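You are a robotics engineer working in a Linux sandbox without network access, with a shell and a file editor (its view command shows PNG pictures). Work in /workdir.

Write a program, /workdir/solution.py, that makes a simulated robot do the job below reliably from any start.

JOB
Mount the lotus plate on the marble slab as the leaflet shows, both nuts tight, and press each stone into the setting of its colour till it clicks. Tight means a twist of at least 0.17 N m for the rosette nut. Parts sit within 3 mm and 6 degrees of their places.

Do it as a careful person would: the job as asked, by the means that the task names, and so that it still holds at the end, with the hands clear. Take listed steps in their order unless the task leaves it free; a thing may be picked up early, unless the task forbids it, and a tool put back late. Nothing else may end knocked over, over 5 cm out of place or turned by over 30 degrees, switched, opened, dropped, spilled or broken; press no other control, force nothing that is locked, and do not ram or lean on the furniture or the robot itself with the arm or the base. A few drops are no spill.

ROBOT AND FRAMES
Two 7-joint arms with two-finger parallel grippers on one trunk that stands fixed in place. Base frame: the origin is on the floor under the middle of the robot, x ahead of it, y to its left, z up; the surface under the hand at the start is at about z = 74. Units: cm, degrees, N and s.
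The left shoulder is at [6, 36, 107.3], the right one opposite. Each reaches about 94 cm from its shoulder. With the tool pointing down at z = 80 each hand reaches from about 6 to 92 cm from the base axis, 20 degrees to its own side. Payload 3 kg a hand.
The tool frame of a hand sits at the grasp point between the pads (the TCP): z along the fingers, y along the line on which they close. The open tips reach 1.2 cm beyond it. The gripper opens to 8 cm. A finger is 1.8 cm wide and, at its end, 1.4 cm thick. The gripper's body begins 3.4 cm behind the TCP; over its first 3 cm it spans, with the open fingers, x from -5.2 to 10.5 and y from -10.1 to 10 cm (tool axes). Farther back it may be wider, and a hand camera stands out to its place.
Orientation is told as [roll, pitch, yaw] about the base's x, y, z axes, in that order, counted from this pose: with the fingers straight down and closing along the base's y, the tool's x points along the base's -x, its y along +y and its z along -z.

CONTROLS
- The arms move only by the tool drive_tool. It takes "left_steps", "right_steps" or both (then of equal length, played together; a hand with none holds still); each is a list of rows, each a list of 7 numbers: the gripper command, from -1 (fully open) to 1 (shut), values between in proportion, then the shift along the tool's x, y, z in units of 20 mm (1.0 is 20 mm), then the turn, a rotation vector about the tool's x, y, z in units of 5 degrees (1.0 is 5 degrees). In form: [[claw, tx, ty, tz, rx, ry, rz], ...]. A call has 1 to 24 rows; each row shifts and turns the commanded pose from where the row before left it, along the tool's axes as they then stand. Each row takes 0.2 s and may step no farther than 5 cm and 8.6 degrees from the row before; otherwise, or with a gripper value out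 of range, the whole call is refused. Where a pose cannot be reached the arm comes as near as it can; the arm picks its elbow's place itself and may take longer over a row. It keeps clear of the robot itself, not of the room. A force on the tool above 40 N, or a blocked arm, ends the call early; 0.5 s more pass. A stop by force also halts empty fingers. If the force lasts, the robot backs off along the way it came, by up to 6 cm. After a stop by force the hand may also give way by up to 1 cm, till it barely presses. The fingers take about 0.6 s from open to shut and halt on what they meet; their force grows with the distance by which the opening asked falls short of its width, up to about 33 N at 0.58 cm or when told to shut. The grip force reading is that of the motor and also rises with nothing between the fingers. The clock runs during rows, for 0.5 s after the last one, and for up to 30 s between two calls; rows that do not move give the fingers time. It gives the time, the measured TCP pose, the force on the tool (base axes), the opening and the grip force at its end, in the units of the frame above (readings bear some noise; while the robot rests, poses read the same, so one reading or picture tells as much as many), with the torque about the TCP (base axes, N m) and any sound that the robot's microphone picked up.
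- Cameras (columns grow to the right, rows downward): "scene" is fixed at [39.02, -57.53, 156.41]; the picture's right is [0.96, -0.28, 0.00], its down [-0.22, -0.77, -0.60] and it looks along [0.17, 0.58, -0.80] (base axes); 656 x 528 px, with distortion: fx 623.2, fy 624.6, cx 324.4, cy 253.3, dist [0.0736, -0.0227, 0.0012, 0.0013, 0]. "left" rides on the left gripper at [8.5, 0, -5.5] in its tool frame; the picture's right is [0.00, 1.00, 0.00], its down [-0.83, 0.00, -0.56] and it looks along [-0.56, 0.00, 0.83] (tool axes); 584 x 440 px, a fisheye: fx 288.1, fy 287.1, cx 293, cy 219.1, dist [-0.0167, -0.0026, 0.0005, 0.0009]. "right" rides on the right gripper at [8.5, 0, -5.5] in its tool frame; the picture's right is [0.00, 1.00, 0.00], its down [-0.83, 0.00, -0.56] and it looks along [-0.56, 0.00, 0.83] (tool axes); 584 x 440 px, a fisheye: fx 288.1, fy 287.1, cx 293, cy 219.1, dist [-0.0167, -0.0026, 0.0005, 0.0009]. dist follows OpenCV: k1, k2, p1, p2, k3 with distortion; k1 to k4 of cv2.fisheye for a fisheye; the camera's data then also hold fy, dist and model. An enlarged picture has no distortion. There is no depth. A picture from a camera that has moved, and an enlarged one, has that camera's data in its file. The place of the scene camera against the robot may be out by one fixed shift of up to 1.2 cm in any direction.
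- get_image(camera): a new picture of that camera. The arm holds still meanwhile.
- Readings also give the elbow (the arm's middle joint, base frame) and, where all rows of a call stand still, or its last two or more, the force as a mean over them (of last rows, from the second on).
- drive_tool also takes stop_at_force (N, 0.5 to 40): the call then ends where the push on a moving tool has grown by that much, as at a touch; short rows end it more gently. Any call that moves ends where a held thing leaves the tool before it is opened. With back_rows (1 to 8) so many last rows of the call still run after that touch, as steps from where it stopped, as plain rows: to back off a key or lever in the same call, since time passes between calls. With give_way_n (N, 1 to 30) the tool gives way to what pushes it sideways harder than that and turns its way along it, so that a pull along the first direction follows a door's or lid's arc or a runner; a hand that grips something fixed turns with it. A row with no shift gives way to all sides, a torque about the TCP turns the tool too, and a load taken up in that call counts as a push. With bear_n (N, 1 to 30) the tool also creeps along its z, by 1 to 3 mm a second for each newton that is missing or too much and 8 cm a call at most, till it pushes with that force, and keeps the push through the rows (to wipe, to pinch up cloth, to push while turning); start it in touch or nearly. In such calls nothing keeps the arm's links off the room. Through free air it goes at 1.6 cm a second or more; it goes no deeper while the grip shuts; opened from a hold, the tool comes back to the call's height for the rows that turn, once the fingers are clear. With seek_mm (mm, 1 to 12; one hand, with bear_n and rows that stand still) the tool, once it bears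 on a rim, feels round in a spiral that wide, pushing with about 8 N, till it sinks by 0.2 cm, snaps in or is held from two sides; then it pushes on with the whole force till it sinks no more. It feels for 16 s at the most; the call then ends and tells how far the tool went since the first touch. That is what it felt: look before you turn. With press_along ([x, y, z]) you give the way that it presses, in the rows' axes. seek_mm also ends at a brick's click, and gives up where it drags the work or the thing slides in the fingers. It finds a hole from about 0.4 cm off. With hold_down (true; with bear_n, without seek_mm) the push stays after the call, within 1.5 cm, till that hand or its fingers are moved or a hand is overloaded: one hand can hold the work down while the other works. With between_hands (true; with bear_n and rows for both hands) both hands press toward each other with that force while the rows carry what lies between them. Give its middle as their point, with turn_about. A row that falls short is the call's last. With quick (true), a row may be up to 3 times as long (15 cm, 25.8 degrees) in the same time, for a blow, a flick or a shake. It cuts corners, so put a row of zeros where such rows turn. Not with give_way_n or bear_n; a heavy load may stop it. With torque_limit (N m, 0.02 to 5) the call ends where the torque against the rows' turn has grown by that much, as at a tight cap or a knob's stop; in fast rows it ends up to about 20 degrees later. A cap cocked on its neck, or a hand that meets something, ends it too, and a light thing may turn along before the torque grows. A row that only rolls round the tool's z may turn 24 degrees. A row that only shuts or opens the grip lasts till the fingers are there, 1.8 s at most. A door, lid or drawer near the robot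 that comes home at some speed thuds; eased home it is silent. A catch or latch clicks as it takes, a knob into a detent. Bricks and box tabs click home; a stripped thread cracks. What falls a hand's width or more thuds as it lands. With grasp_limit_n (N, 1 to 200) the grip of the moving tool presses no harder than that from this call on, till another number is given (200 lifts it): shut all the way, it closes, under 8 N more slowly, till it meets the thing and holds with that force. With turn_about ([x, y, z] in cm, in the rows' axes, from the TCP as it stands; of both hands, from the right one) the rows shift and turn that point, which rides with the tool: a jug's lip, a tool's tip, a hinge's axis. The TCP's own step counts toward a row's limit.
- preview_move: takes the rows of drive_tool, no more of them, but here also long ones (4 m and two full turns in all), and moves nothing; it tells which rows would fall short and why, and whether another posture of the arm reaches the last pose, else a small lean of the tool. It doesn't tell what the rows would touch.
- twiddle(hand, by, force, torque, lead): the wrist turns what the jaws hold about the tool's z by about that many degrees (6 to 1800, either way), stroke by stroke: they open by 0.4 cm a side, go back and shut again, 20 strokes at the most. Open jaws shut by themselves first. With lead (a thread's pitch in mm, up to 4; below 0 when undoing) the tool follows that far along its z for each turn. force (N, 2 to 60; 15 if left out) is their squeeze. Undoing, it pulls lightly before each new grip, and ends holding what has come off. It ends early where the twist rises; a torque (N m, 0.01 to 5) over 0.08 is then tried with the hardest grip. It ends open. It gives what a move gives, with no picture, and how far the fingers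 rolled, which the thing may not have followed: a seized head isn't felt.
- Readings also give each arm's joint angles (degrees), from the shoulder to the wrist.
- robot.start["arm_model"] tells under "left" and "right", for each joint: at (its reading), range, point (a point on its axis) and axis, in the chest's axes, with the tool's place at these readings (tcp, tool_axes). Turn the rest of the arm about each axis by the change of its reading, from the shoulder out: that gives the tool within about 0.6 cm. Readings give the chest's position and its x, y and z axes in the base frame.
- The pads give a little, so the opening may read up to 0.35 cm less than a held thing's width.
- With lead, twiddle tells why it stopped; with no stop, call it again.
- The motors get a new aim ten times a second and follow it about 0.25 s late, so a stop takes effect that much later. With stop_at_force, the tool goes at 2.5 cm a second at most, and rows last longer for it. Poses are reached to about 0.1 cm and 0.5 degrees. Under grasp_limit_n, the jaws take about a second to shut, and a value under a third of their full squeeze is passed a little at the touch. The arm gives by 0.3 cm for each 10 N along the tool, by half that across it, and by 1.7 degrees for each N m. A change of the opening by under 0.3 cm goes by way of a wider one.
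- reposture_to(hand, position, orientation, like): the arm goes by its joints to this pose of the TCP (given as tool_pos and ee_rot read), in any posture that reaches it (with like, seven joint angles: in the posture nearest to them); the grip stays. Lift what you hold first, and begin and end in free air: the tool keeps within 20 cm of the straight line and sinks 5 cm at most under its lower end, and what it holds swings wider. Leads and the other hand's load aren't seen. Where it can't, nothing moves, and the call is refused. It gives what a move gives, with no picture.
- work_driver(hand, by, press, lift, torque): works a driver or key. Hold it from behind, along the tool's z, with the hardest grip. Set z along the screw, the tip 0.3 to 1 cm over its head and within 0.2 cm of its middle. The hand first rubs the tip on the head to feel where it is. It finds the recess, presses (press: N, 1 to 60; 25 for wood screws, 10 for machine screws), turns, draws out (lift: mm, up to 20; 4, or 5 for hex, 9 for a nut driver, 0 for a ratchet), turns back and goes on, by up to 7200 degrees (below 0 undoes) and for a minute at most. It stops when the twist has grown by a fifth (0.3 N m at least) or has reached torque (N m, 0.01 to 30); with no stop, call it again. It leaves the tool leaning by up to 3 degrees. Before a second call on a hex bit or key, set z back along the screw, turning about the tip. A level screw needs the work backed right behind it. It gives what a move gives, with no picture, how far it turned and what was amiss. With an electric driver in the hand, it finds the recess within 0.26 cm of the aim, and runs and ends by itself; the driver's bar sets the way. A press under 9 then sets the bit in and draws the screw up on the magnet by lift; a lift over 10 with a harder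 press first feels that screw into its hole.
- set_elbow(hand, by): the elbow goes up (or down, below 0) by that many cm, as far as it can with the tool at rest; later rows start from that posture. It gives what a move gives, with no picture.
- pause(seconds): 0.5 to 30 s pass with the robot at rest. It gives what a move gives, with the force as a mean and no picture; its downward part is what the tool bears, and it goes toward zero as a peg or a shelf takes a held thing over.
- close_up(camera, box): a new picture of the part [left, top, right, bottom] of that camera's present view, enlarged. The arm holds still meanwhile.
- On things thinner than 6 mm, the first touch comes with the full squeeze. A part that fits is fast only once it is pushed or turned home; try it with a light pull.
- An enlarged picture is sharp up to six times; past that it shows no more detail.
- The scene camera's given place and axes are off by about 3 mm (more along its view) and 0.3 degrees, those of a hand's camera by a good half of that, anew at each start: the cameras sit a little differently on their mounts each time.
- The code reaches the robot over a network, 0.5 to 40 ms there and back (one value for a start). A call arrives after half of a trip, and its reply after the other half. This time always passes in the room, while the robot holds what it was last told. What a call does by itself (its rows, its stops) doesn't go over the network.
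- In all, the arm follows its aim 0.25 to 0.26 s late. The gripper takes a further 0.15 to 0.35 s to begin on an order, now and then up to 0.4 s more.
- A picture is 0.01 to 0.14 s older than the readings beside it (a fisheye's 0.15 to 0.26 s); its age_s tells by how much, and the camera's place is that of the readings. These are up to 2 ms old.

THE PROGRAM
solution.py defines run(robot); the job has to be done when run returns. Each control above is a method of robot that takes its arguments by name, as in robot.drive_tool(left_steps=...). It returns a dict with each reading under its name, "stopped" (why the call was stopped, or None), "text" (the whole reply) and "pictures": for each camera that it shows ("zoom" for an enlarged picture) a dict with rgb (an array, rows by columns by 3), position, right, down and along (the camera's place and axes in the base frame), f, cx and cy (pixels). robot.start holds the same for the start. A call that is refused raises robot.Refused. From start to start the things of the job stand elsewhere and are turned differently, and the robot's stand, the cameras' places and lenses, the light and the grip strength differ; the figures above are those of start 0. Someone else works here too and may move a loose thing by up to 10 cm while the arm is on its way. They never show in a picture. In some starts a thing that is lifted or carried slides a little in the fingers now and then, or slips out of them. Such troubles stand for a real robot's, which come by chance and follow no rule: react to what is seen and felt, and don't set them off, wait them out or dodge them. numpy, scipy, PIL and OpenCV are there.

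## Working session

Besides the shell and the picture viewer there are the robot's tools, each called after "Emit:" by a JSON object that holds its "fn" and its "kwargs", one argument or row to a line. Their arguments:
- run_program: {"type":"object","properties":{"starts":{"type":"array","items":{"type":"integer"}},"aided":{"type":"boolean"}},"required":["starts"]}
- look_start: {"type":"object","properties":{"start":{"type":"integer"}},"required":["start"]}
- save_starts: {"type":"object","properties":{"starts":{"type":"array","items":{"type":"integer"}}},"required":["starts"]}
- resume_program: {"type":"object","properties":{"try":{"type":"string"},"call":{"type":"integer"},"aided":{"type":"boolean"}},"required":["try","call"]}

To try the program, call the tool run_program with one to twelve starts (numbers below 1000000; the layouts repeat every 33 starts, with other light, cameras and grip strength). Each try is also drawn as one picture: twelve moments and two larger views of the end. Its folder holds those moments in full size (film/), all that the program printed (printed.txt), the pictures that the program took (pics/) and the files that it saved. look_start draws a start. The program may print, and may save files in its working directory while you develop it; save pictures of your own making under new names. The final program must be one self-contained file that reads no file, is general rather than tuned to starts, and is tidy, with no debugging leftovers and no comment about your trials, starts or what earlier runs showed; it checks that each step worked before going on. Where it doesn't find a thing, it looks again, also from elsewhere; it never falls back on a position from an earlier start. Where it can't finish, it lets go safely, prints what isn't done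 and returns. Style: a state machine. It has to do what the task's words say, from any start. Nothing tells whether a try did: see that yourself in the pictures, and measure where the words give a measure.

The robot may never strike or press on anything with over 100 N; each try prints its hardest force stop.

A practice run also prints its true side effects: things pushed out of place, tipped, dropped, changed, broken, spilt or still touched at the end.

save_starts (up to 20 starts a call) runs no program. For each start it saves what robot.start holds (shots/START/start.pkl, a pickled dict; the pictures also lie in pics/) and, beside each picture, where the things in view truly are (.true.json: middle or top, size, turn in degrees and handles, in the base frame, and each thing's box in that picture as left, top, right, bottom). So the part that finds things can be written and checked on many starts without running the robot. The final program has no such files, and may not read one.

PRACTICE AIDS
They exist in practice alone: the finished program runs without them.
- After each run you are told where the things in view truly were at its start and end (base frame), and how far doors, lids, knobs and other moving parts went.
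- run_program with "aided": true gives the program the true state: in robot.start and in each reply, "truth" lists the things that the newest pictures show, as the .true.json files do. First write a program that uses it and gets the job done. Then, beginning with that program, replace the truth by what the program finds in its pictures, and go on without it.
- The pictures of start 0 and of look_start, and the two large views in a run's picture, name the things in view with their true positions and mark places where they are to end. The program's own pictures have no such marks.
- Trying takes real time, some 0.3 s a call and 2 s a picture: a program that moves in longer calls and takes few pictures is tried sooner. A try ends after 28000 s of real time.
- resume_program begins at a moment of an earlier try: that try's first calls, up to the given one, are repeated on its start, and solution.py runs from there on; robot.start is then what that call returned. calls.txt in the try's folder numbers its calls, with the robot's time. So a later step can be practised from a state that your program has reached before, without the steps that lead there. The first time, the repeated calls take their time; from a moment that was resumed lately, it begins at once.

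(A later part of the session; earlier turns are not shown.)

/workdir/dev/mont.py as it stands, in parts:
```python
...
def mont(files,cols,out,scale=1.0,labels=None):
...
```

View /workdir/view/c.png

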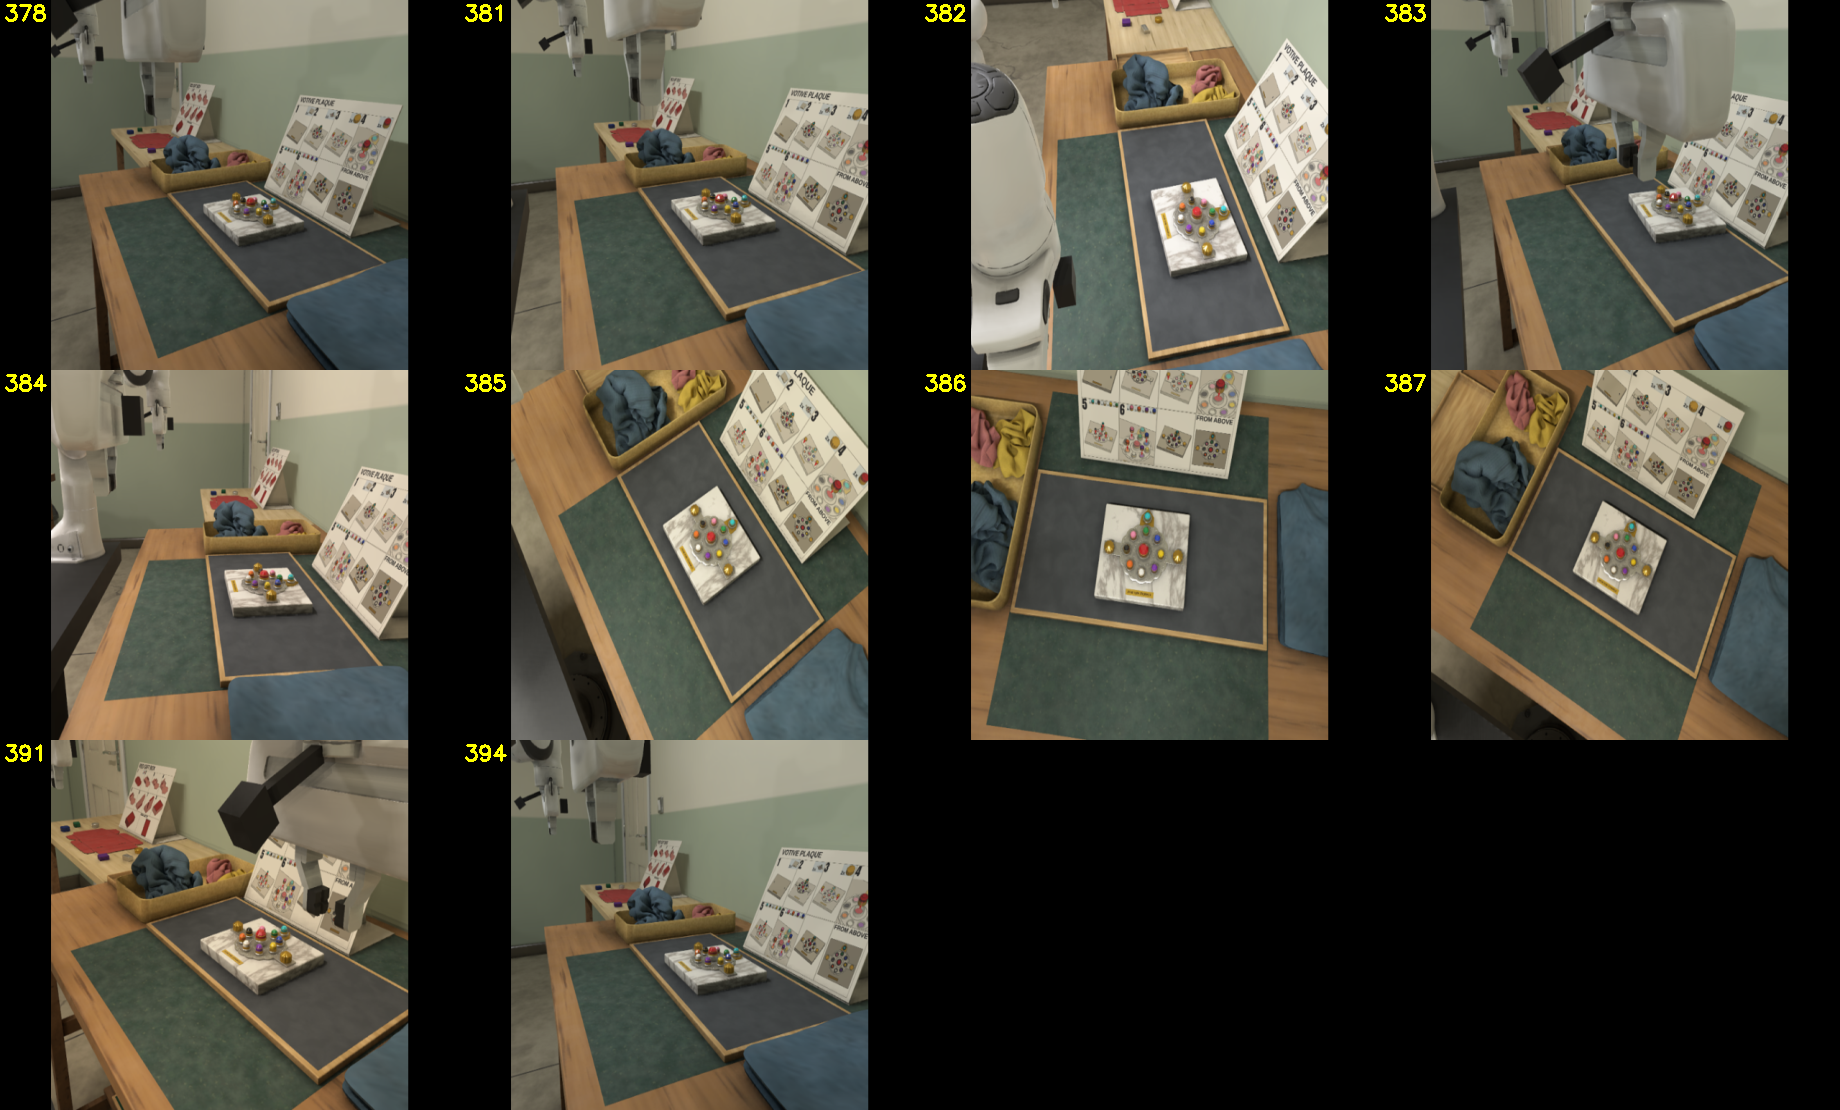

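View /workdir/view/b.png

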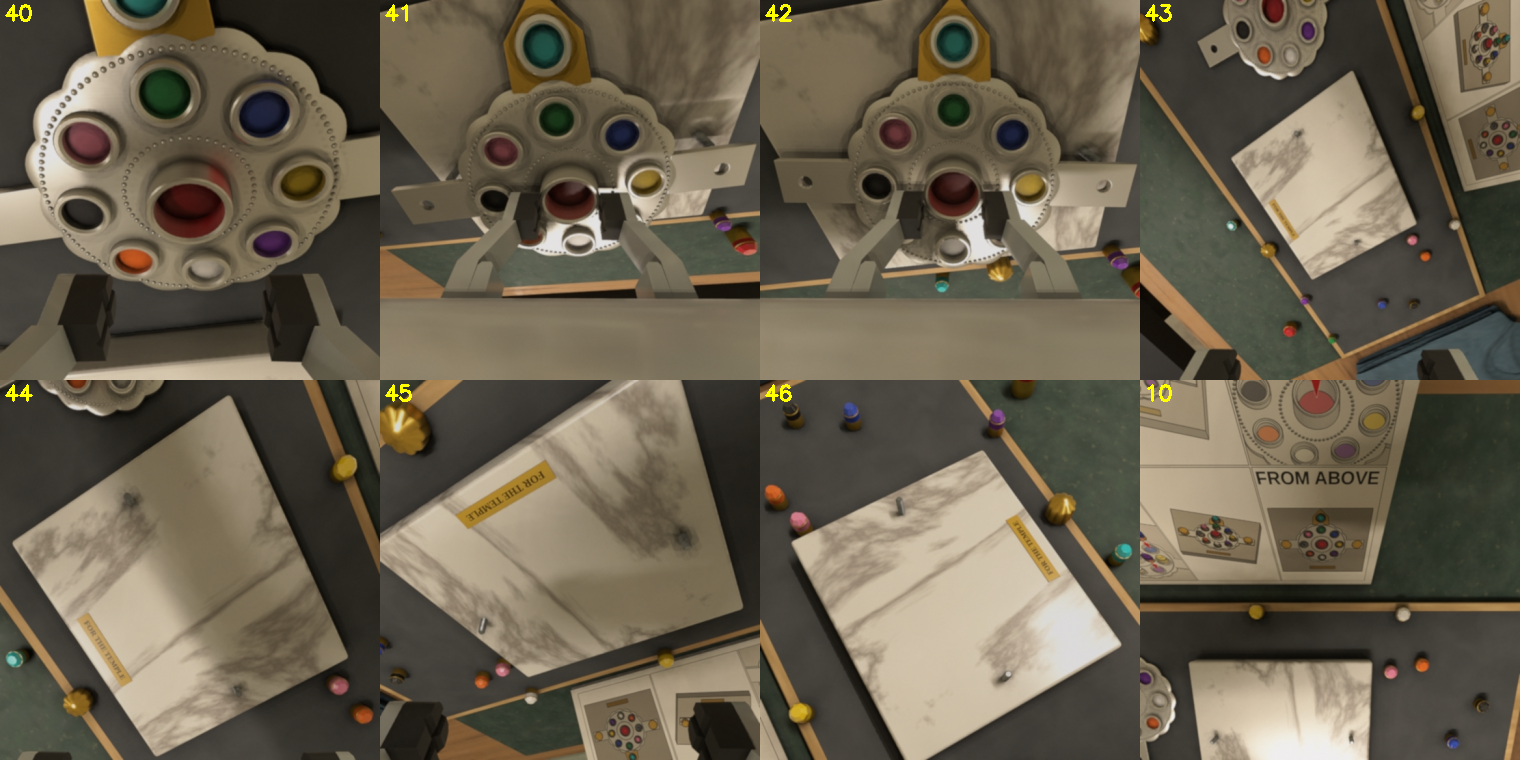

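Emit:
{"fn": "run_program", "kwargs": {
  "starts": [396,400,401,404,407,412,413,421,425,428]
}}

```text
start 396: the program ran to its end; ended at 1031 s after 914 calls; force stops 0; side effects: none; picture: runs/040_start396/film.png
truly, at the start (base frame, cm): marble slab middle [67.5, -0.8, 77.0], turned -16.0 degrees; lotus plate middle [70.5, 22.8, 76.0], turned 0.0 degrees; rosette nut middle [44.7, 7.6, 74.9], turned 53.0 degrees; rosette nut middle [46.7, -7.1, 74.9], turned -29.0 degrees; white stone middle [49.7, -21.1, 74.8], turned -170.0 degrees; purple stone middle [70.7, -25.5, 76.0], turned 105.0 degrees; orange stone middle [85.9, -10.9, 74.8], turned 82.0 degrees; teal stone middle [45.3, -1.5, 74.8], turned 47.0 degrees; pink stone middle [46.6, -25.6, 74.8], turned 2.0 degrees; green stone middle [48.2, -29.5, 74.8], turned -45.0 degrees; black stone middle [77.1, -21.5, 76.0], turned -8.0 degrees; red stone middle [62.8, -25.8, 76.5], turned 0.0 degrees; blue stone middle [46.5, -15.9, 74.8], turned 90.0 degrees; yellow stone middle [47.9, -9.9, 74.8], turned 59.0 degrees; folded blue t-shirt middle [69.6, -48.6, 76.9], turned -89.0 degrees; folded blue t-shirt middle [70.9, -48.3, 74.9], turned -91.0 degrees
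truly, at the end (base frame, cm): marble slab middle [67.6, -0.8, 77.0], turned -17.0 degrees; lotus plate middle [68.1, 1.0, 78.2], turned -17.0 degrees; rosette nut middle [59.1, 1.7, 78.7], turned -179.0 degrees; rosette nut middle [76.0, -3.3, 78.7], turned 164.0 degrees; white stone middle [66.4, -4.9, 78.7], turned -157.0 degrees; purple stone middle [69.7, -4.6, 78.7], turned 158.0 degrees; orange stone middle [63.8, -2.8, 78.7], turned 34.0 degrees; teal stone middle [69.8, 6.6, 78.7], turned 41.0 degrees; pink stone middle [65.5, 3.2, 78.7], turned -15.0 degrees; green stone middle [68.9, 3.5, 78.7], turned 0.0 degrees; black stone middle [63.4, 0.6, 78.7], turned 13.0 degrees; red stone middle [67.6, -0.7, 79.2], turned 4.0 degrees; blue stone middle [71.5, 1.4, 78.7], turned 50.0 degrees; yellow stone middle [71.8, -1.9, 78.7], turned 1.0 degrees; blue work t-shirt middle [64.9, 44.1, 79.0]; folded blue t-shirt middle [69.6, -48.6, 76.9], turned -89.0 degrees
A nut holds a twist of 0.23 N m.
A nut holds a twist of 0.30 N m.
The plate is mounted, both nuts are tight and all stones are set.

start 400: the program ran to its end; ended at 920 s after 841 calls; force stops 0; side effects: none; picture: runs/040_start400/film.png
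truly, at the start (base frame, cm): marble slab middle [71.0, -5.0, 77.0], turned -90.0 degrees; lotus plate middle [75.5, 17.8, 76.0], turned 0.0 degrees; rosette nut middle [54.7, -6.8, 75.4], turned -127.0 degrees; rosette nut middle [56.4, -13.1, 76.1], turned -146.0 degrees; white stone middle [54.0, -19.1, 74.8], turned -46.0 degrees; purple stone middle [62.9, -20.1, 76.0], turned -11.0 degrees; orange stone middle [87.3, -15.4, 76.0], turned -92.0 degrees; teal stone middle [87.4, -21.1, 76.0], turned 41.0 degrees; pink stone middle [51.3, -25.6, 74.8], turned -92.0 degrees; green stone middle [73.0, -33.8, 76.0], turned -121.0 degrees; black stone middle [49.5, -9.5, 74.8], turned -121.0 degrees; red stone middle [84.2, 0.8, 76.5], turned 9.0 degrees; blue stone middle [79.4, -31.9, 76.0], turned -142.0 degrees; yellow stone middle [73.7, -22.6, 76.0], turned 41.0 degrees; folded blue t-shirt middle [74.6, -53.6, 76.9], turned -89.0 degrees; folded blue t-shirt middle [75.9, -53.3, 74.9], turned -91.0 degrees
truly, at the end (base frame, cm): marble slab middle [71.0, -5.0, 77.0], turned -90.0 degrees; lotus plate middle [72.7, -5.0, 78.2], turned -90.0 degrees; rosette nut middle [71.0, 3.8, 78.7], turned 67.0 degrees; rosette nut middle [71.0, -13.8, 78.7], turned -143.0 degrees; white stone middle [66.5, -5.0, 78.7], turned -47.0 degrees; purple stone middle [67.8, -8.1, 78.7], turned 69.0 degrees; orange stone middle [67.8, -1.9, 78.7], turned -82.0 degrees; teal stone middle [78.5, -5.0, 78.7], turned 41.0 degrees; pink stone middle [74.0, -1.9, 78.7], turned -114.0 degrees; green stone middle [75.3, -5.0, 78.7], turned -141.0 degrees; black stone middle [70.9, -0.6, 78.7], turned -92.0 degrees; red stone middle [70.9, -5.0, 79.2], turned 9.0 degrees; blue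 stone middle [74.0, -8.1, 78.7], turned 169.0 degrees; yellow stone middle [70.9, -9.4, 78.7], turned 30.0 degrees; blue work t-shirt middle [69.9, 39.1, 79.0]
pick: it is no longer where it was
A nut holds a twist of 0.37 N m.
A nut holds a twist of 0.36 N m.
The plate is mounted, both nuts are tight and all stones are set.

start 401: the program ran to its end; ended at 878 s after 798 calls; force stops 0; side effects: none; picture: runs/040_start401/film.png
truly, at the start (base frame, cm): marble slab middle [71.0, 0.0, 77.0], turned -90.0 degrees; lotus plate middle [75.5, 22.8, 76.0], turned 0.0 degrees; rosette nut middle [52.4, -11.7, 74.9], turned 175.0 degrees; rosette nut middle [60.3, 28.0, 76.1], turned -100.0 degrees; white stone middle [53.3, -3.4, 74.8], turned -148.0 degrees; purple stone middle [57.5, -19.4, 76.0], turned -65.0 degrees; orange stone middle [57.4, -3.1, 76.0], turned 117.0 degrees; teal stone middle [59.5, -15.8, 76.0], turned 111.0 degrees; pink stone middle [80.1, -22.6, 76.0], turned 29.0 degrees; green stone middle [61.4, -24.4, 76.0], turned 135.0 degrees; black stone middle [82.6, -27.7, 76.0], turned 89.0 degrees; red stone middle [64.7, -15.6, 76.5], turned -68.0 degrees; blue stone middle [53.5, -23.4, 74.8], turned 82.0 degrees; yellow stone middle [84.4, -14.4, 76.0], turned -22.0 degrees; blue work t-shirt middle [69.9, 44.1, 79.0]; folded blue t-shirt middle [74.6, -48.6, 76.9], turned -89.0 degrees
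truly, at the end (base frame, cm): marble slab middle [71.0, 0.0, 77.0], turned -90.0 degrees; lotus plate middle [72.7, 0.0, 78.2], turned -90.0 degrees; rosette nut middle [71.0, -8.8, 78.7], turned 120.0 degrees; rosette nut middle [71.0, 8.8, 78.7], turned -130.0 degrees; white stone middle [66.6, 0.0, 78.7], turned -148.0 degrees; purple stone middle [67.9, -3.1, 78.7], turned 14.0 degrees; orange stone middle [67.9, 3.1, 78.7], turned 77.0 degrees; teal stone middle [78.6, 0.0, 78.7], turned 50.0 degrees; pink stone middle [74.1, 3.1, 78.7], turned 39.0 degrees; green stone middle [75.4, 0.0, 78.7], turned 115.0 degrees; black stone middle [71.0, 4.4, 78.7], turned 98.0 degrees; red stone middle [71.0, 0.0, 79.2], turned -69.0 degrees; blue stone middle [74.1, -3.1, 78.7], turned -29.0 degrees; yellow stone middle [71.0, -4.4, 78.7], turned 18.0 degrees; blue work t-shirt middle [69.9, 44.1, 79.0]
A nut holds a twist of 0.39 N m.
A nut holds a twist of 0.38 N m.
The plate is mounted, both nuts are tight and all stones are set.

start 404: the program ran to its end; ended at 1015 s after 865 calls; force stops 0; side effects: none; picture: runs/040_start404/film.png
truly, at the start (base frame, cm): marble slab middle [76.0, 0.0, 77.0], turned -90.0 degrees; lotus plate middle [80.5, 22.8, 76.0], turned 0.0 degrees; rosette nut middle [65.1, 17.4, 76.1], turned -9.0 degrees; rosette nut middle [57.5, -10.6, 74.9], turned -77.0 degrees; white stone middle [92.6, -21.1, 76.0], turned -161.0 degrees; purple stone middle [73.6, -18.8, 76.0], turned 171.0 degrees; orange stone middle [61.2, -19.2, 76.0], turned -76.0 degrees; teal stone middle [57.9, -19.9, 74.8], turned 31.0 degrees; pink stone middle [91.3, -11.3, 76.0], turned -71.0 degrees; green stone middle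 [88.2, -26.2, 76.0], turned -17.0 degrees; black stone middle [66.7, -22.9, 76.0], turned -166.0 degrees; red stone middle [67.7, -14.9, 76.5], turned 171.0 degrees; blue stone middle [59.0, -15.7, 74.8], turned 110.0 degrees; yellow stone middle [63.4, 2.6, 76.0], turned -128.0 degrees; blue work t-shirt middle [74.9, 44.0, 79.0]; grey work board middle [77.0, 0.0, 74.6], turned -90.0 degrees
truly, at the end (base frame, cm): marble slab middle [76.1, 0.0, 77.0], turned -90.0 degrees; lotus plate middle [77.8, 0.1, 78.2], turned -91.0 degrees; rosette nut middle [76.1, 8.8, 78.7], turned 172.0 degrees; rosette nut middle [76.1, -8.8, 78.7], turned -152.0 degrees; white stone middle [71.7, 0.2, 78.7], turned -138.0 degrees; purple stone middle [72.9, -3.0, 78.7], turned -150.0 degrees; orange stone middle [73.0, 3.2, 78.7], turned -37.0 degrees; teal stone middle [83.7, 0.0, 78.7], turned 41.0 degrees; pink stone middle [79.2, 3.2, 78.7], turned -123.0 degrees; green stone middle [80.5, 0.0, 78.7], turned 0.0 degrees; black stone middle [76.1, 4.5, 78.7], turned -157.0 degrees; red stone middle [76.1, 0.1, 79.2], turned 110.0 degrees; blue stone middle [79.1, -3.1, 78.7], turned -1.0 degrees; yellow stone middle [76.0, -4.3, 78.7], turned -108.0 degrees
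A nut holds a twist of 0.35 N m.
A nut holds a twist of 0.30 N m.
pick: it is no longer where it was
The plate is mounted, both nuts are tight and all stones are set.

start 407: the program ran to its end; ended at 942 s after 808 calls; force stops 0; side effects: none; picture: runs/040_start407/film.png
truly, at the start (base frame, cm): marble slab middle [71.0, 0.0, 77.0], turned -90.0 degrees; lotus plate middle [75.5, 22.8, 76.0], turned 0.0 degrees; rosette nut middle [51.8, 27.3, 74.9], turned -126.0 degrees; rosette nut middle [57.4, 8.1, 76.1], turned -99.0 degrees; white stone middle [85.0, -28.6, 76.0], turned 158.0 degrees; purple stone middle [54.6, -25.1, 74.8], turned 34.0 degrees; orange stone middle [71.8, -24.2, 76.0], turned -170.0 degrees; teal stone middle [52.0, -7.7, 74.8], turned -40.0 degrees; pink stone middle [77.6, -16.0, 76.0], turned 81.0 degrees; green stone middle [52.7, -17.5, 74.8], turned -44.0 degrees; black stone middle [52.5, -6.0, 74.8], turned -150.0 degrees; red stone middle [62.0, -17.6, 76.5], turned 28.0 degrees; blue stone middle [71.1, -16.8, 76.0], turned 147.0 degrees; yellow stone middle [56.4, -2.6, 76.0], turned 11.0 degrees; folded blue t-shirt middle [74.5, -48.6, 76.9], turned -90.0 degrees; folded blue t-shirt middle [75.9, -48.4, 74.9], turned -91.0 degrees
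truly, at the end (base frame, cm): marble slab middle [71.0, 0.1, 77.0], turned -90.0 degrees; lotus plate middle [72.8, 0.1, 78.2], turned -90.0 degrees; rosette nut middle [71.0, -8.7, 78.7], turned -9.0 degrees; rosette nut middle [71.0, 8.9, 78.7], turned 133.0 degrees; white stone middle [66.7, 0.1, 78.7], turned 165.0 degrees; purple stone middle [68.0, -3.0, 78.7], turned -7.0 degrees; orange stone middle [68.0, 3.2, 78.7], turned 130.0 degrees; teal stone middle [78.7, 0.0, 78.7], turned 90.0 degrees; pink stone middle [74.2, 3.2, 78.7], turned 70.0 degrees; green stone middle [75.5, 0.0, 78.7], turned -44.0 degrees; black stone middle [71.1, 4.5, 78.7], turned 160.0 degrees; red stone middle [71.1, 0.1, 79.2], turned 28.0 degrees; blue stone middle [74.2, -3.1, 78.7], turned -125.0 degrees; yellow stone middle [71.1, -4.3, 78.7], turned 29.0 degrees; blue work t-shirt middle [69.9, 44.0, 79.0]
A nut holds a twist of 0.34 N m.
A nut holds a twist of 0.35 N m.
press_stone: the stone slid in the fingers
press_stone: the right hand was stopped on its way: stopped in row 10 (right hand): the held thing left the tool; the commanded pose is now the measured one
The plate is mounted, both nuts are tight and all stones are set.

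start 412: the program ran to its end; ended at 861 s after 787 calls; force stops 0; side effects: none; picture: runs/040_start412/film.png
truly, at the start (base frame, cm): marble slab middle [49.6, 2.0, 76.9], turned 1.0 degrees; lotus plate middle [70.5, 22.8, 76.0], turned 0.0 degrees; rosette nut middle [75.5, 3.5, 76.1], turned 109.0 degrees; rosette nut middle [69.7, -12.1, 76.1], turned 75.0 degrees; white stone middle [81.3, 8.8, 76.0], turned -42.0 degrees; purple stone middle [47.8, -11.8, 74.8], turned 3.0 degrees; orange stone middle [49.1, -28.6, 74.8], turned 159.0 degrees; teal stone middle [53.4, -24.7, 76.0], turned -96.0 degrees; pink stone middle [84.0, -6.8, 74.8], turned -32.0 degrees; green stone middle [55.3, -20.7, 76.0], turned -18.0 degrees; black stone middle [53.6, -14.2, 76.0], turned 80.0 degrees; red stone middle [80.0, -11.1, 76.5], turned -77.0 degrees; blue stone middle [74.3, -11.6, 76.0], turned 110.0 degrees; yellow stone middle [69.4, 12.2, 76.0], turned -122.0 degrees; grey work board middle [67.0, 0.0, 74.6], turned -90.0 degrees; blue work t-shirt middle [64.9, 44.1, 79.0]
truly, at the end (base frame, cm): marble slab middle [49.5, 2.0, 76.9], turned 1.0 degrees; lotus plate middle [49.4, 3.8, 78.1], turned 1.0 degrees; rosette nut middle [40.6, 1.9, 77.7], turned 165.0 degrees; rosette nut middle [58.1, 2.2, 79.4], turned -78.0 degrees; white stone middle [49.4, -2.3, 78.5], turned -61.0 degrees; purple stone middle [52.5, -1.0, 78.8], turned 83.0 degrees; orange stone middle [46.3, -1.1, 78.2], turned 151.0 degrees; teal stone middle [49.3, 9.7, 78.5], turned -74.0 degrees; pink stone middle [46.2, 5.1, 78.2], turned 8.0 degrees; green stone middle [49.3, 6.5, 78.5], turned 33.0 degrees; black stone middle [45.0, 2.0, 78.1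], turned 70.0 degrees; red stone middle [49.3, 2.1, 79.0], turned -75.0 degrees; blue stone middle [52.4, 5.2, 78.8], turned 140.0 degrees; yellow stone middle [53.7, 2.1, 78.9], turned -91.0 degrees; blue work t-shirt middle [64.9, 44.1, 79.0]; folded blue t-shirt middle [69.6, -48.6, 76.9], turned -89.0 degrees
A nut holds a twist of 0.30 N m.
A nut holds a twist of 0.29 N m.
The plate is mounted, both nuts are tight and all stones are set.

start 413: the program ran to its end; ended at 1010 s after 915 calls; force stops 0; side effects: none; picture: runs/040_start413/film.png
truly, at the start (base frame, cm): marble slab middle [60.9, -0.6, 77.0], turned -80.0 degrees; lotus plate middle [70.5, 22.8, 76.0], turned 0.0 degrees; rosette nut middle [47.6, 27.1, 74.9], turned 128.0 degrees; rosette nut middle [49.6, 18.7, 75.4], turned 105.0 degrees; white stone middle [77.7, -25.1, 76.0], turned 99.0 degrees; purple stone middle [53.5, -22.7, 76.0], turned 86.0 degrees; orange stone middle [44.9, -10.1, 74.8], turned -119.0 degrees; teal stone middle [84.5, -1.4, 74.8], turned -90.0 degrees; pink stone middle [81.6, -16.0, 76.0], turned -129.0 degrees; green stone middle [59.1, -27.1, 76.0], turned 9.0 degrees; black stone middle [66.6, -23.8, 76.0], turned -142.0 degrees; red stone middle [61.4, -20.6, 76.5], turned 78.0 degrees; blue stone middle [49.0, -25.4, 74.8], turned -128.0 degrees; yellow stone middle [75.7, -10.3, 76.0], turned 67.0 degrees; folded blue t-shirt middle [69.6, -48.6, 76.9], turned -89.0 degrees; folded blue t-shirt middle [70.9, -48.3, 74.9], turned -91.0 degrees
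truly, at the end (base frame, cm): marble slab middle [61.0, -0.5, 77.0], turned -80.0 degrees; lotus plate middle [62.7, -0.1, 78.2], turned -81.0 degrees; rosette nut middle [62.4, -9.1, 78.7], turned 92.0 degrees; rosette nut middle [59.5, 8.2, 78.7], turned -31.0 degrees; white stone middle [56.7, -1.1, 78.7], turned 118.0 degrees; purple stone middle [58.4, -4.0, 78.7], turned 5.0 degrees; orange stone middle [57.4, 2.2, 78.7], turned -51.0 degrees; teal stone middle [68.5, 0.8, 78.7], turned -35.0 degrees; pink stone middle [63.6, 3.2, 78.7], turned -168.0 degrees; green stone middle [65.3, 0.3, 78.7], turned 19.0 degrees; black stone middle [60.3, 3.9, 78.7], turned -174.0 degrees; red stone middle [61.0, -0.4, 79.2], turned 78.0 degrees; blue stone middle [64.6, -3.0, 78.7], turned -78.0 degrees; yellow stone middle [61.7, -4.8, 78.7], turned 76.0 degrees; blue work t-shirt middle [64.9, 44.1, 79.0]; folded blue t-shirt middle [69.6, -48.6, 76.9], turned -89.0 degrees
pick: it is no longer where it was
A nut holds a twist of 0.23 N m.
A nut holds a twist of 0.28 N m.
The plate is mounted, both nuts are tight and all stones are set.

start 421: the program ran to its end; ended at 1101 s after 939 calls; force stops 0; side effects: none; picture: runs/040_start421/film.png
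truly, at the start (base frame, cm): marble slab middle [71.0, -5.0, 77.0], turned -90.0 degrees; lotus plate middle [75.5, 17.8, 76.0], turned 0.0 degrees; rosette nut middle [56.1, 21.6, 76.1], turned -136.0 degrees; rosette nut middle [63.2, -19.7, 76.1], turned 121.0 degrees; white stone middle [74.6, -31.0, 76.0], turned 176.0 degrees; purple stone middle [65.4, -30.5, 76.0], turned -148.0 degrees; orange stone middle [77.8, -22.8, 76.0], turned 158.0 degrees; teal stone middle [84.9, -2.2, 76.0], turned 89.0 degrees; pink stone middle [89.4, -5.7, 74.8], turned 69.0 degrees; green stone middle [83.9, -27.0, 76.0], turned 113.0 degrees; black stone middle [57.8, -11.6, 76.0], turned 151.0 degrees; red stone middle [49.9, -13.0, 75.4], turned -60.0 degrees; blue stone middle [53.7, -31.0, 74.8], turned 113.0 degrees; yellow stone middle [87.8, 5.1, 76.0], turned -95.0 degrees; grey work board middle [72.0, -5.0, 74.6], turned -90.0 degrees; folded blue t-shirt middle [74.6, -53.6, 76.9], turned -89.0 degrees
truly, at the end (base frame, cm): marble slab middle [71.0, -4.9, 77.0], turned -90.0 degrees; lotus plate middle [72.9, -4.9, 78.2], turned -90.0 degrees; rosette nut middle [71.0, 3.9, 78.7], turned -149.0 degrees; rosette nut middle [71.0, -13.7, 78.7], turned 168.0 degrees; white stone middle [66.7, -4.9, 78.7], turned 177.0 degrees; purple stone middle [68.0, -8.0, 78.7], turned -66.0 degrees; orange stone middle [68.0, -1.8, 78.7], turned 99.0 degrees; teal stone middle [78.7, -4.9, 78.7], turned -54.0 degrees; pink stone middle [74.2, -1.8, 78.7], turned -46.0 degrees; green stone middle [75.5, -4.9, 78.7], turned 124.0 degrees; black stone middle [71.1, -0.5, 78.7], turned 161.0 degrees; red stone middle [71.1, -4.9, 79.2], turned -59.0 degrees; blue stone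 middle [74.2, -8.0, 78.7], turned -7.0 degrees; yellow stone middle [71.1, -9.3, 78.7], turned -131.0 degrees; blue work t-shirt middle [69.9, 39.1, 79.0]
A nut holds a twist of 0.36 N m.
A nut holds a twist of 0.36 N m.
The plate is mounted, both nuts are tight and all stones are set.

start 425: the program ran to its end; ended at 956 s after 899 calls; force stops 0; side effects: none; picture: runs/040_start425/film.png
truly, at the start (base frame, cm): marble slab middle [66.0, 0.0, 77.0], turned -90.0 degrees; lotus plate middle [70.5, 22.8, 76.0], turned 0.0 degrees; rosette nut middle [46.4, 22.7, 74.9], turned -126.0 degrees; rosette nut middle [47.6, -8.6, 74.9], turned 102.0 degrees; white stone middle [75.2, -20.1, 76.0], turned 119.0 degrees; purple stone middle [51.3, -24.3, 76.0], turned 167.0 degrees; orange stone middle [45.2, -16.7, 74.8], turned 25.0 degrees; teal stone middle [80.8, -21.4, 76.0], turned 44.0 degrees; pink stone middle [46.2, -2.7, 74.8], turned 176.0 degrees; green stone middle [46.6, -10.4, 74.8], turned 113.0 degrees; black stone middle [81.5, -6.0, 76.0], turned 180.0 degrees; red stone middle [52.1, 3.3, 76.5], turned 164.0 degrees; blue stone middle [76.5, -28.2, 76.0], turned 109.0 degrees; yellow stone middle [80.5, 9.8, 76.0], turned -124.0 degrees; grey work board middle [67.0, 0.0, 74.6], turned -90.0 degrees; blue work t-shirt middle [64.9, 44.1, 79.0]
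truly, at the end (base frame, cm): marble slab middle [66.0, 0.1, 77.0], turned -90.0 degrees; lotus plate middle [67.8, 0.0, 78.2], turned -90.0 degrees; rosette nut middle [66.0, 8.9, 78.7], turned 61.0 degrees; rosette nut middle [66.0, -8.7, 78.7], turned 33.0 degrees; white stone middle [61.6, 0.1, 78.7], turned 78.0 degrees; purple stone middle [62.9, -3.1, 78.7], turned -112.0 degrees; orange stone middle [62.9, 3.2, 78.7], turned 115.0 degrees; teal stone middle [73.6, 0.0, 78.7], turned 58.0 degrees; pink stone middle [69.2, 3.1, 78.7], turned 134.0 degrees; green stone middle [70.4, 0.0, 78.7], turned 113.0 degrees; black stone middle [66.1, 4.4, 78.7], turned -174.0 degrees; red stone middle [66.0, 0.0, 79.2], turned 164.0 degrees; blue stone middle [69.1, -3.1, 78.7], turned 17.0 degrees; yellow stone middle [66.0, -4.4, 78.7], turned -179.0 degrees; blue work t-shirt middle [64.9, 44.1, 79.0]; folded blue t-shirt middle [69.6, -48.6, 76.9], turned -89.0 degrees
A nut holds a twist of 0.34 N m.
A nut holds a twist of 0.35 N m.
press_stone: the right hand was stopped on its way: stopped in row 13 (right hand): the held thing left the tool; the commanded pose is now the measured one
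press_stone: the stone slid in the fingers
The plate is mounted, both nuts are tight and all stones are set.

start 428: the program ran to its end; ended at 860 s after 769 calls; force stops 0; side effects: none; picture: runs/040_start428/film.png
truly, at the start (base frame, cm): marble slab middle [66.0, 0.0, 77.0], turned -90.0 degrees; lotus plate middle [70.5, 22.8, 76.0], turned 0.0 degrees; rosette nut middle [50.0, -1.5, 75.5], turned -96.0 degrees; rosette nut middle [52.4, 22.5, 76.1], turned -170.0 degrees; white stone middle [50.1, -17.9, 74.8], turned -87.0 degrees; purple stone middle [49.3, -23.2, 74.8], turned 85.0 degrees; orange stone middle [64.2, -18.5, 76.0], turned 147.0 degrees; teal stone middle [51.7, -7.5, 76.0], turned 47.0 degrees; pink stone middle [58.6, -26.6, 76.0], turned 102.0 degrees; green stone middle [71.7, -23.2, 76.0], turned 65.0 degrees; black stone middle [55.4, -14.5, 76.0], turned -75.0 degrees; red stone middle [82.4, -12.2, 76.5], turned -143.0 degrees; blue stone middle [81.7, -2.3, 76.0], turned 151.0 degrees; yellow stone middle [52.4, -24.3, 76.0], turned 156.0 degrees; blue work t-shirt middle [64.9, 44.1, 79.0]; folded blue t-shirt middle [69.6, -48.6, 76.9], turned -89.0 degrees
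truly, at the end (base frame, cm): marble slab middle [66.0, 0.1, 77.0], turned -90.0 degrees; lotus plate middle [67.9, 0.1, 78.2], turned -90.0 degrees; rosette nut middle [66.0, 8.9, 78.7], turned 120.0 degrees; rosette nut middle [66.0, -8.7, 78.7], turned -71.0 degrees; white stone middle [61.7, 0.1, 78.7], turned -87.0 degrees; purple stone middle [63.0, -3.0, 78.7], turned 44.0 degrees; orange stone middle [63.0, 3.2, 78.7], turned -133.0 degrees; teal stone middle [73.7, 0.1, 78.7], turned 47.0 degrees; pink stone middle [69.3, 3.2, 78.7], turned 22.0 degrees; green stone middle [70.5, 0.1, 78.7], turned 45.0 degrees; black stone middle [66.2, 4.5, 78.7], turned -57.0 degrees; red stone middle [66.1, 0.1, 79.2], turned -143.0 degrees; blue stone middle [69.2, -3.0, 78.7], turned 173.0 degrees; yellow stone middle [66.1, -4.3, 78.7], turned -165.0 degrees; blue work t-shirt middle [64.9, 44.1, 79.0]; folded blue t-shirt middle [69.6, -48.6, 76.9], turned -89.0 degrees
A nut holds a twist of 0.38 N m.
A nut holds a twist of 0.35 N m.
The plate is mounted, both nuts are tight and all stones are set.
```

```bash
cd /workdir; md5sum solution.py runs/040_start428/solution.py runs/039_start378/solution.py; grep -n "open(\|DEBUG\|truth\|pickle\|imwrite" solution.py; python3 - <<'E'
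import cv2,glob,sys
sys.path.insert(0,'dev'); from mont import mont
ds=sorted(glob.glob('runs/040_start*'))
ims=[cv2.resize(cv2.imread(sorted(glob.glob(d+'/film/*'))[11]),(520,380),interpolation=cv2.INTER_AREA) for d in ds]
mont(ims,4,'view/c.png',1.0,[d[-3:] for d in ds])
E
```

```text
ba8be61e389029cda87986b8ef1c1ce8  solution.py
ba8be61e389029cda87986b8ef1c1ce8  runs/040_start428/solution.py
ba8be61e389029cda87986b8ef1c1ce8  runs/039_start378/solution.py
```

View /workdir/view/c.png

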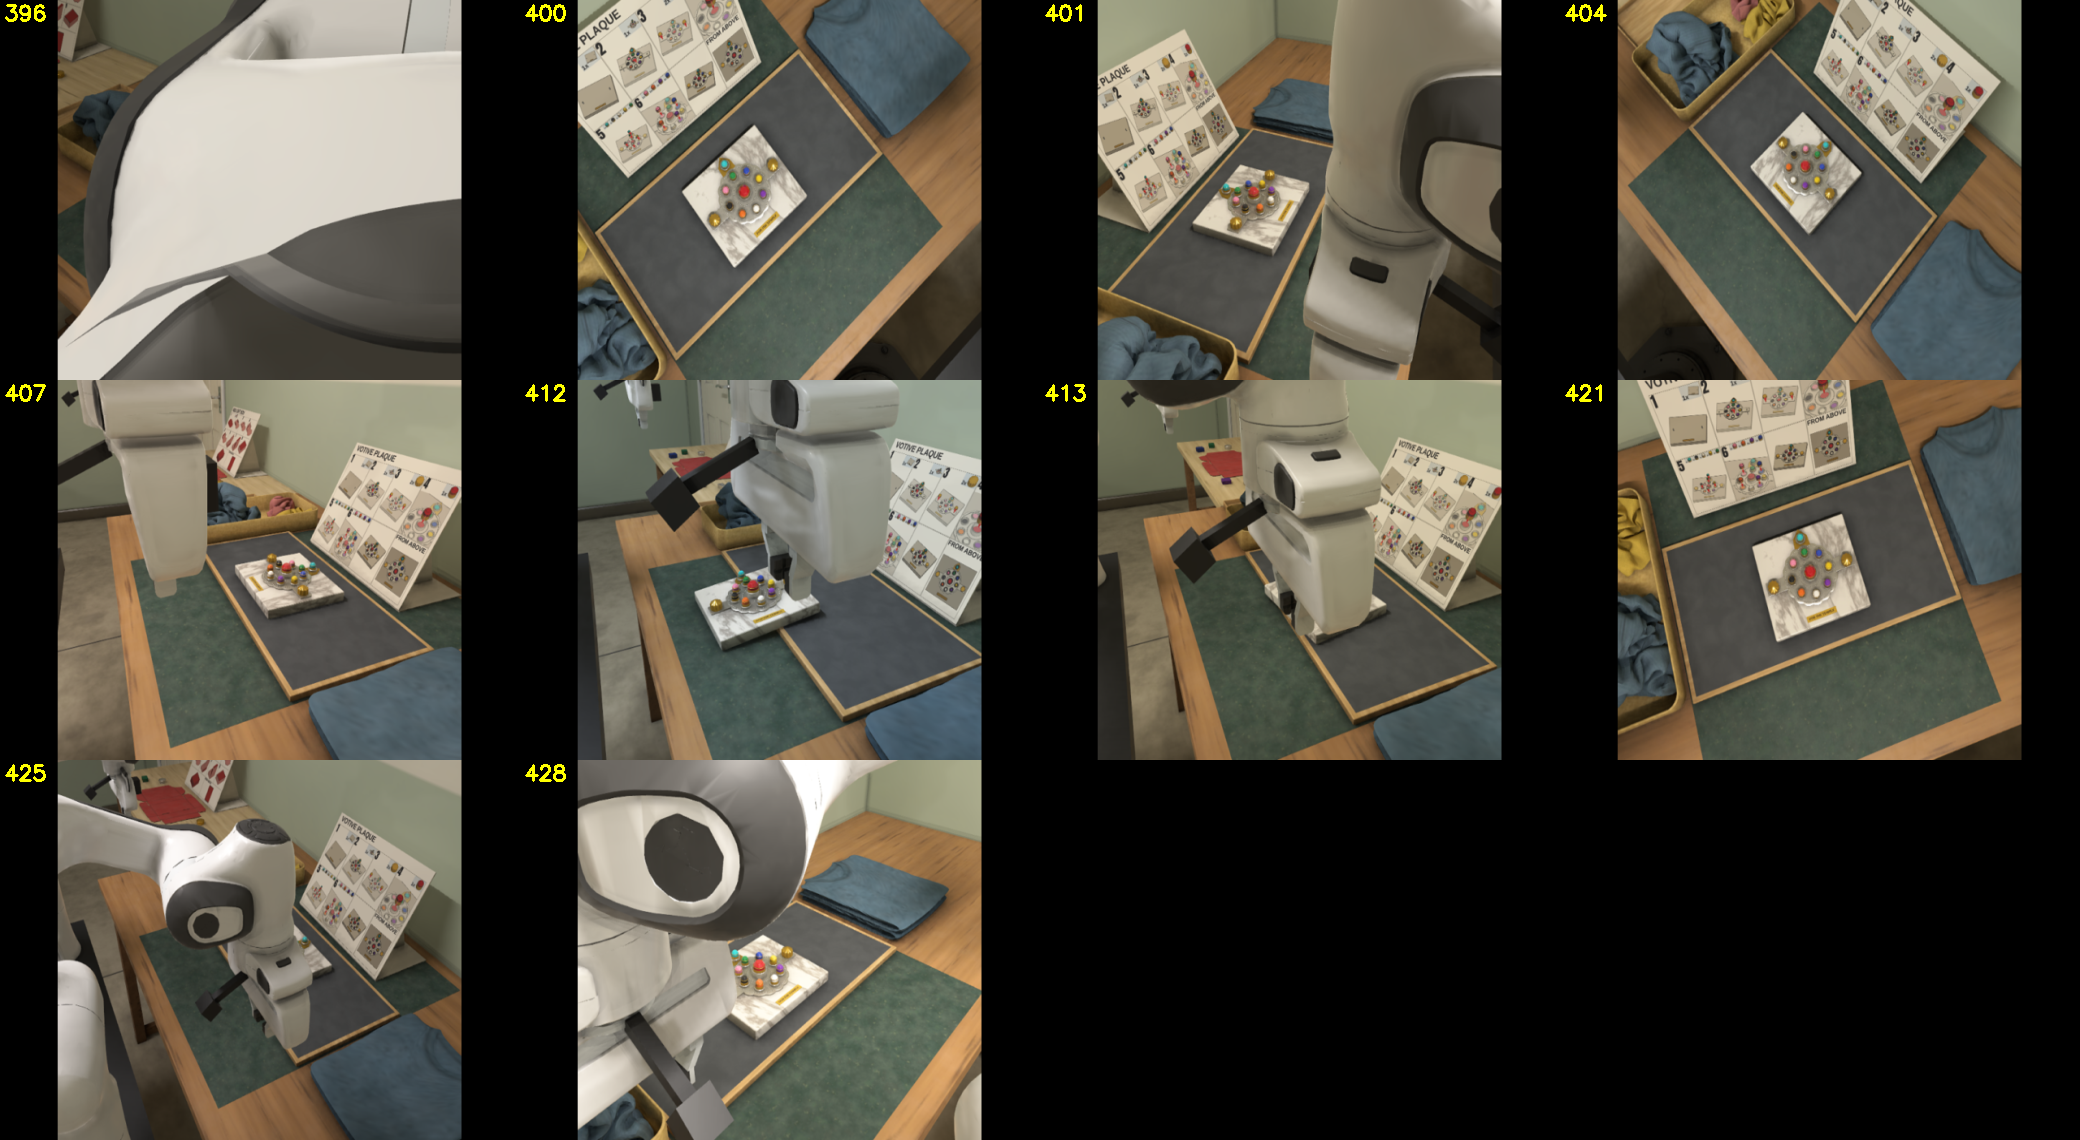

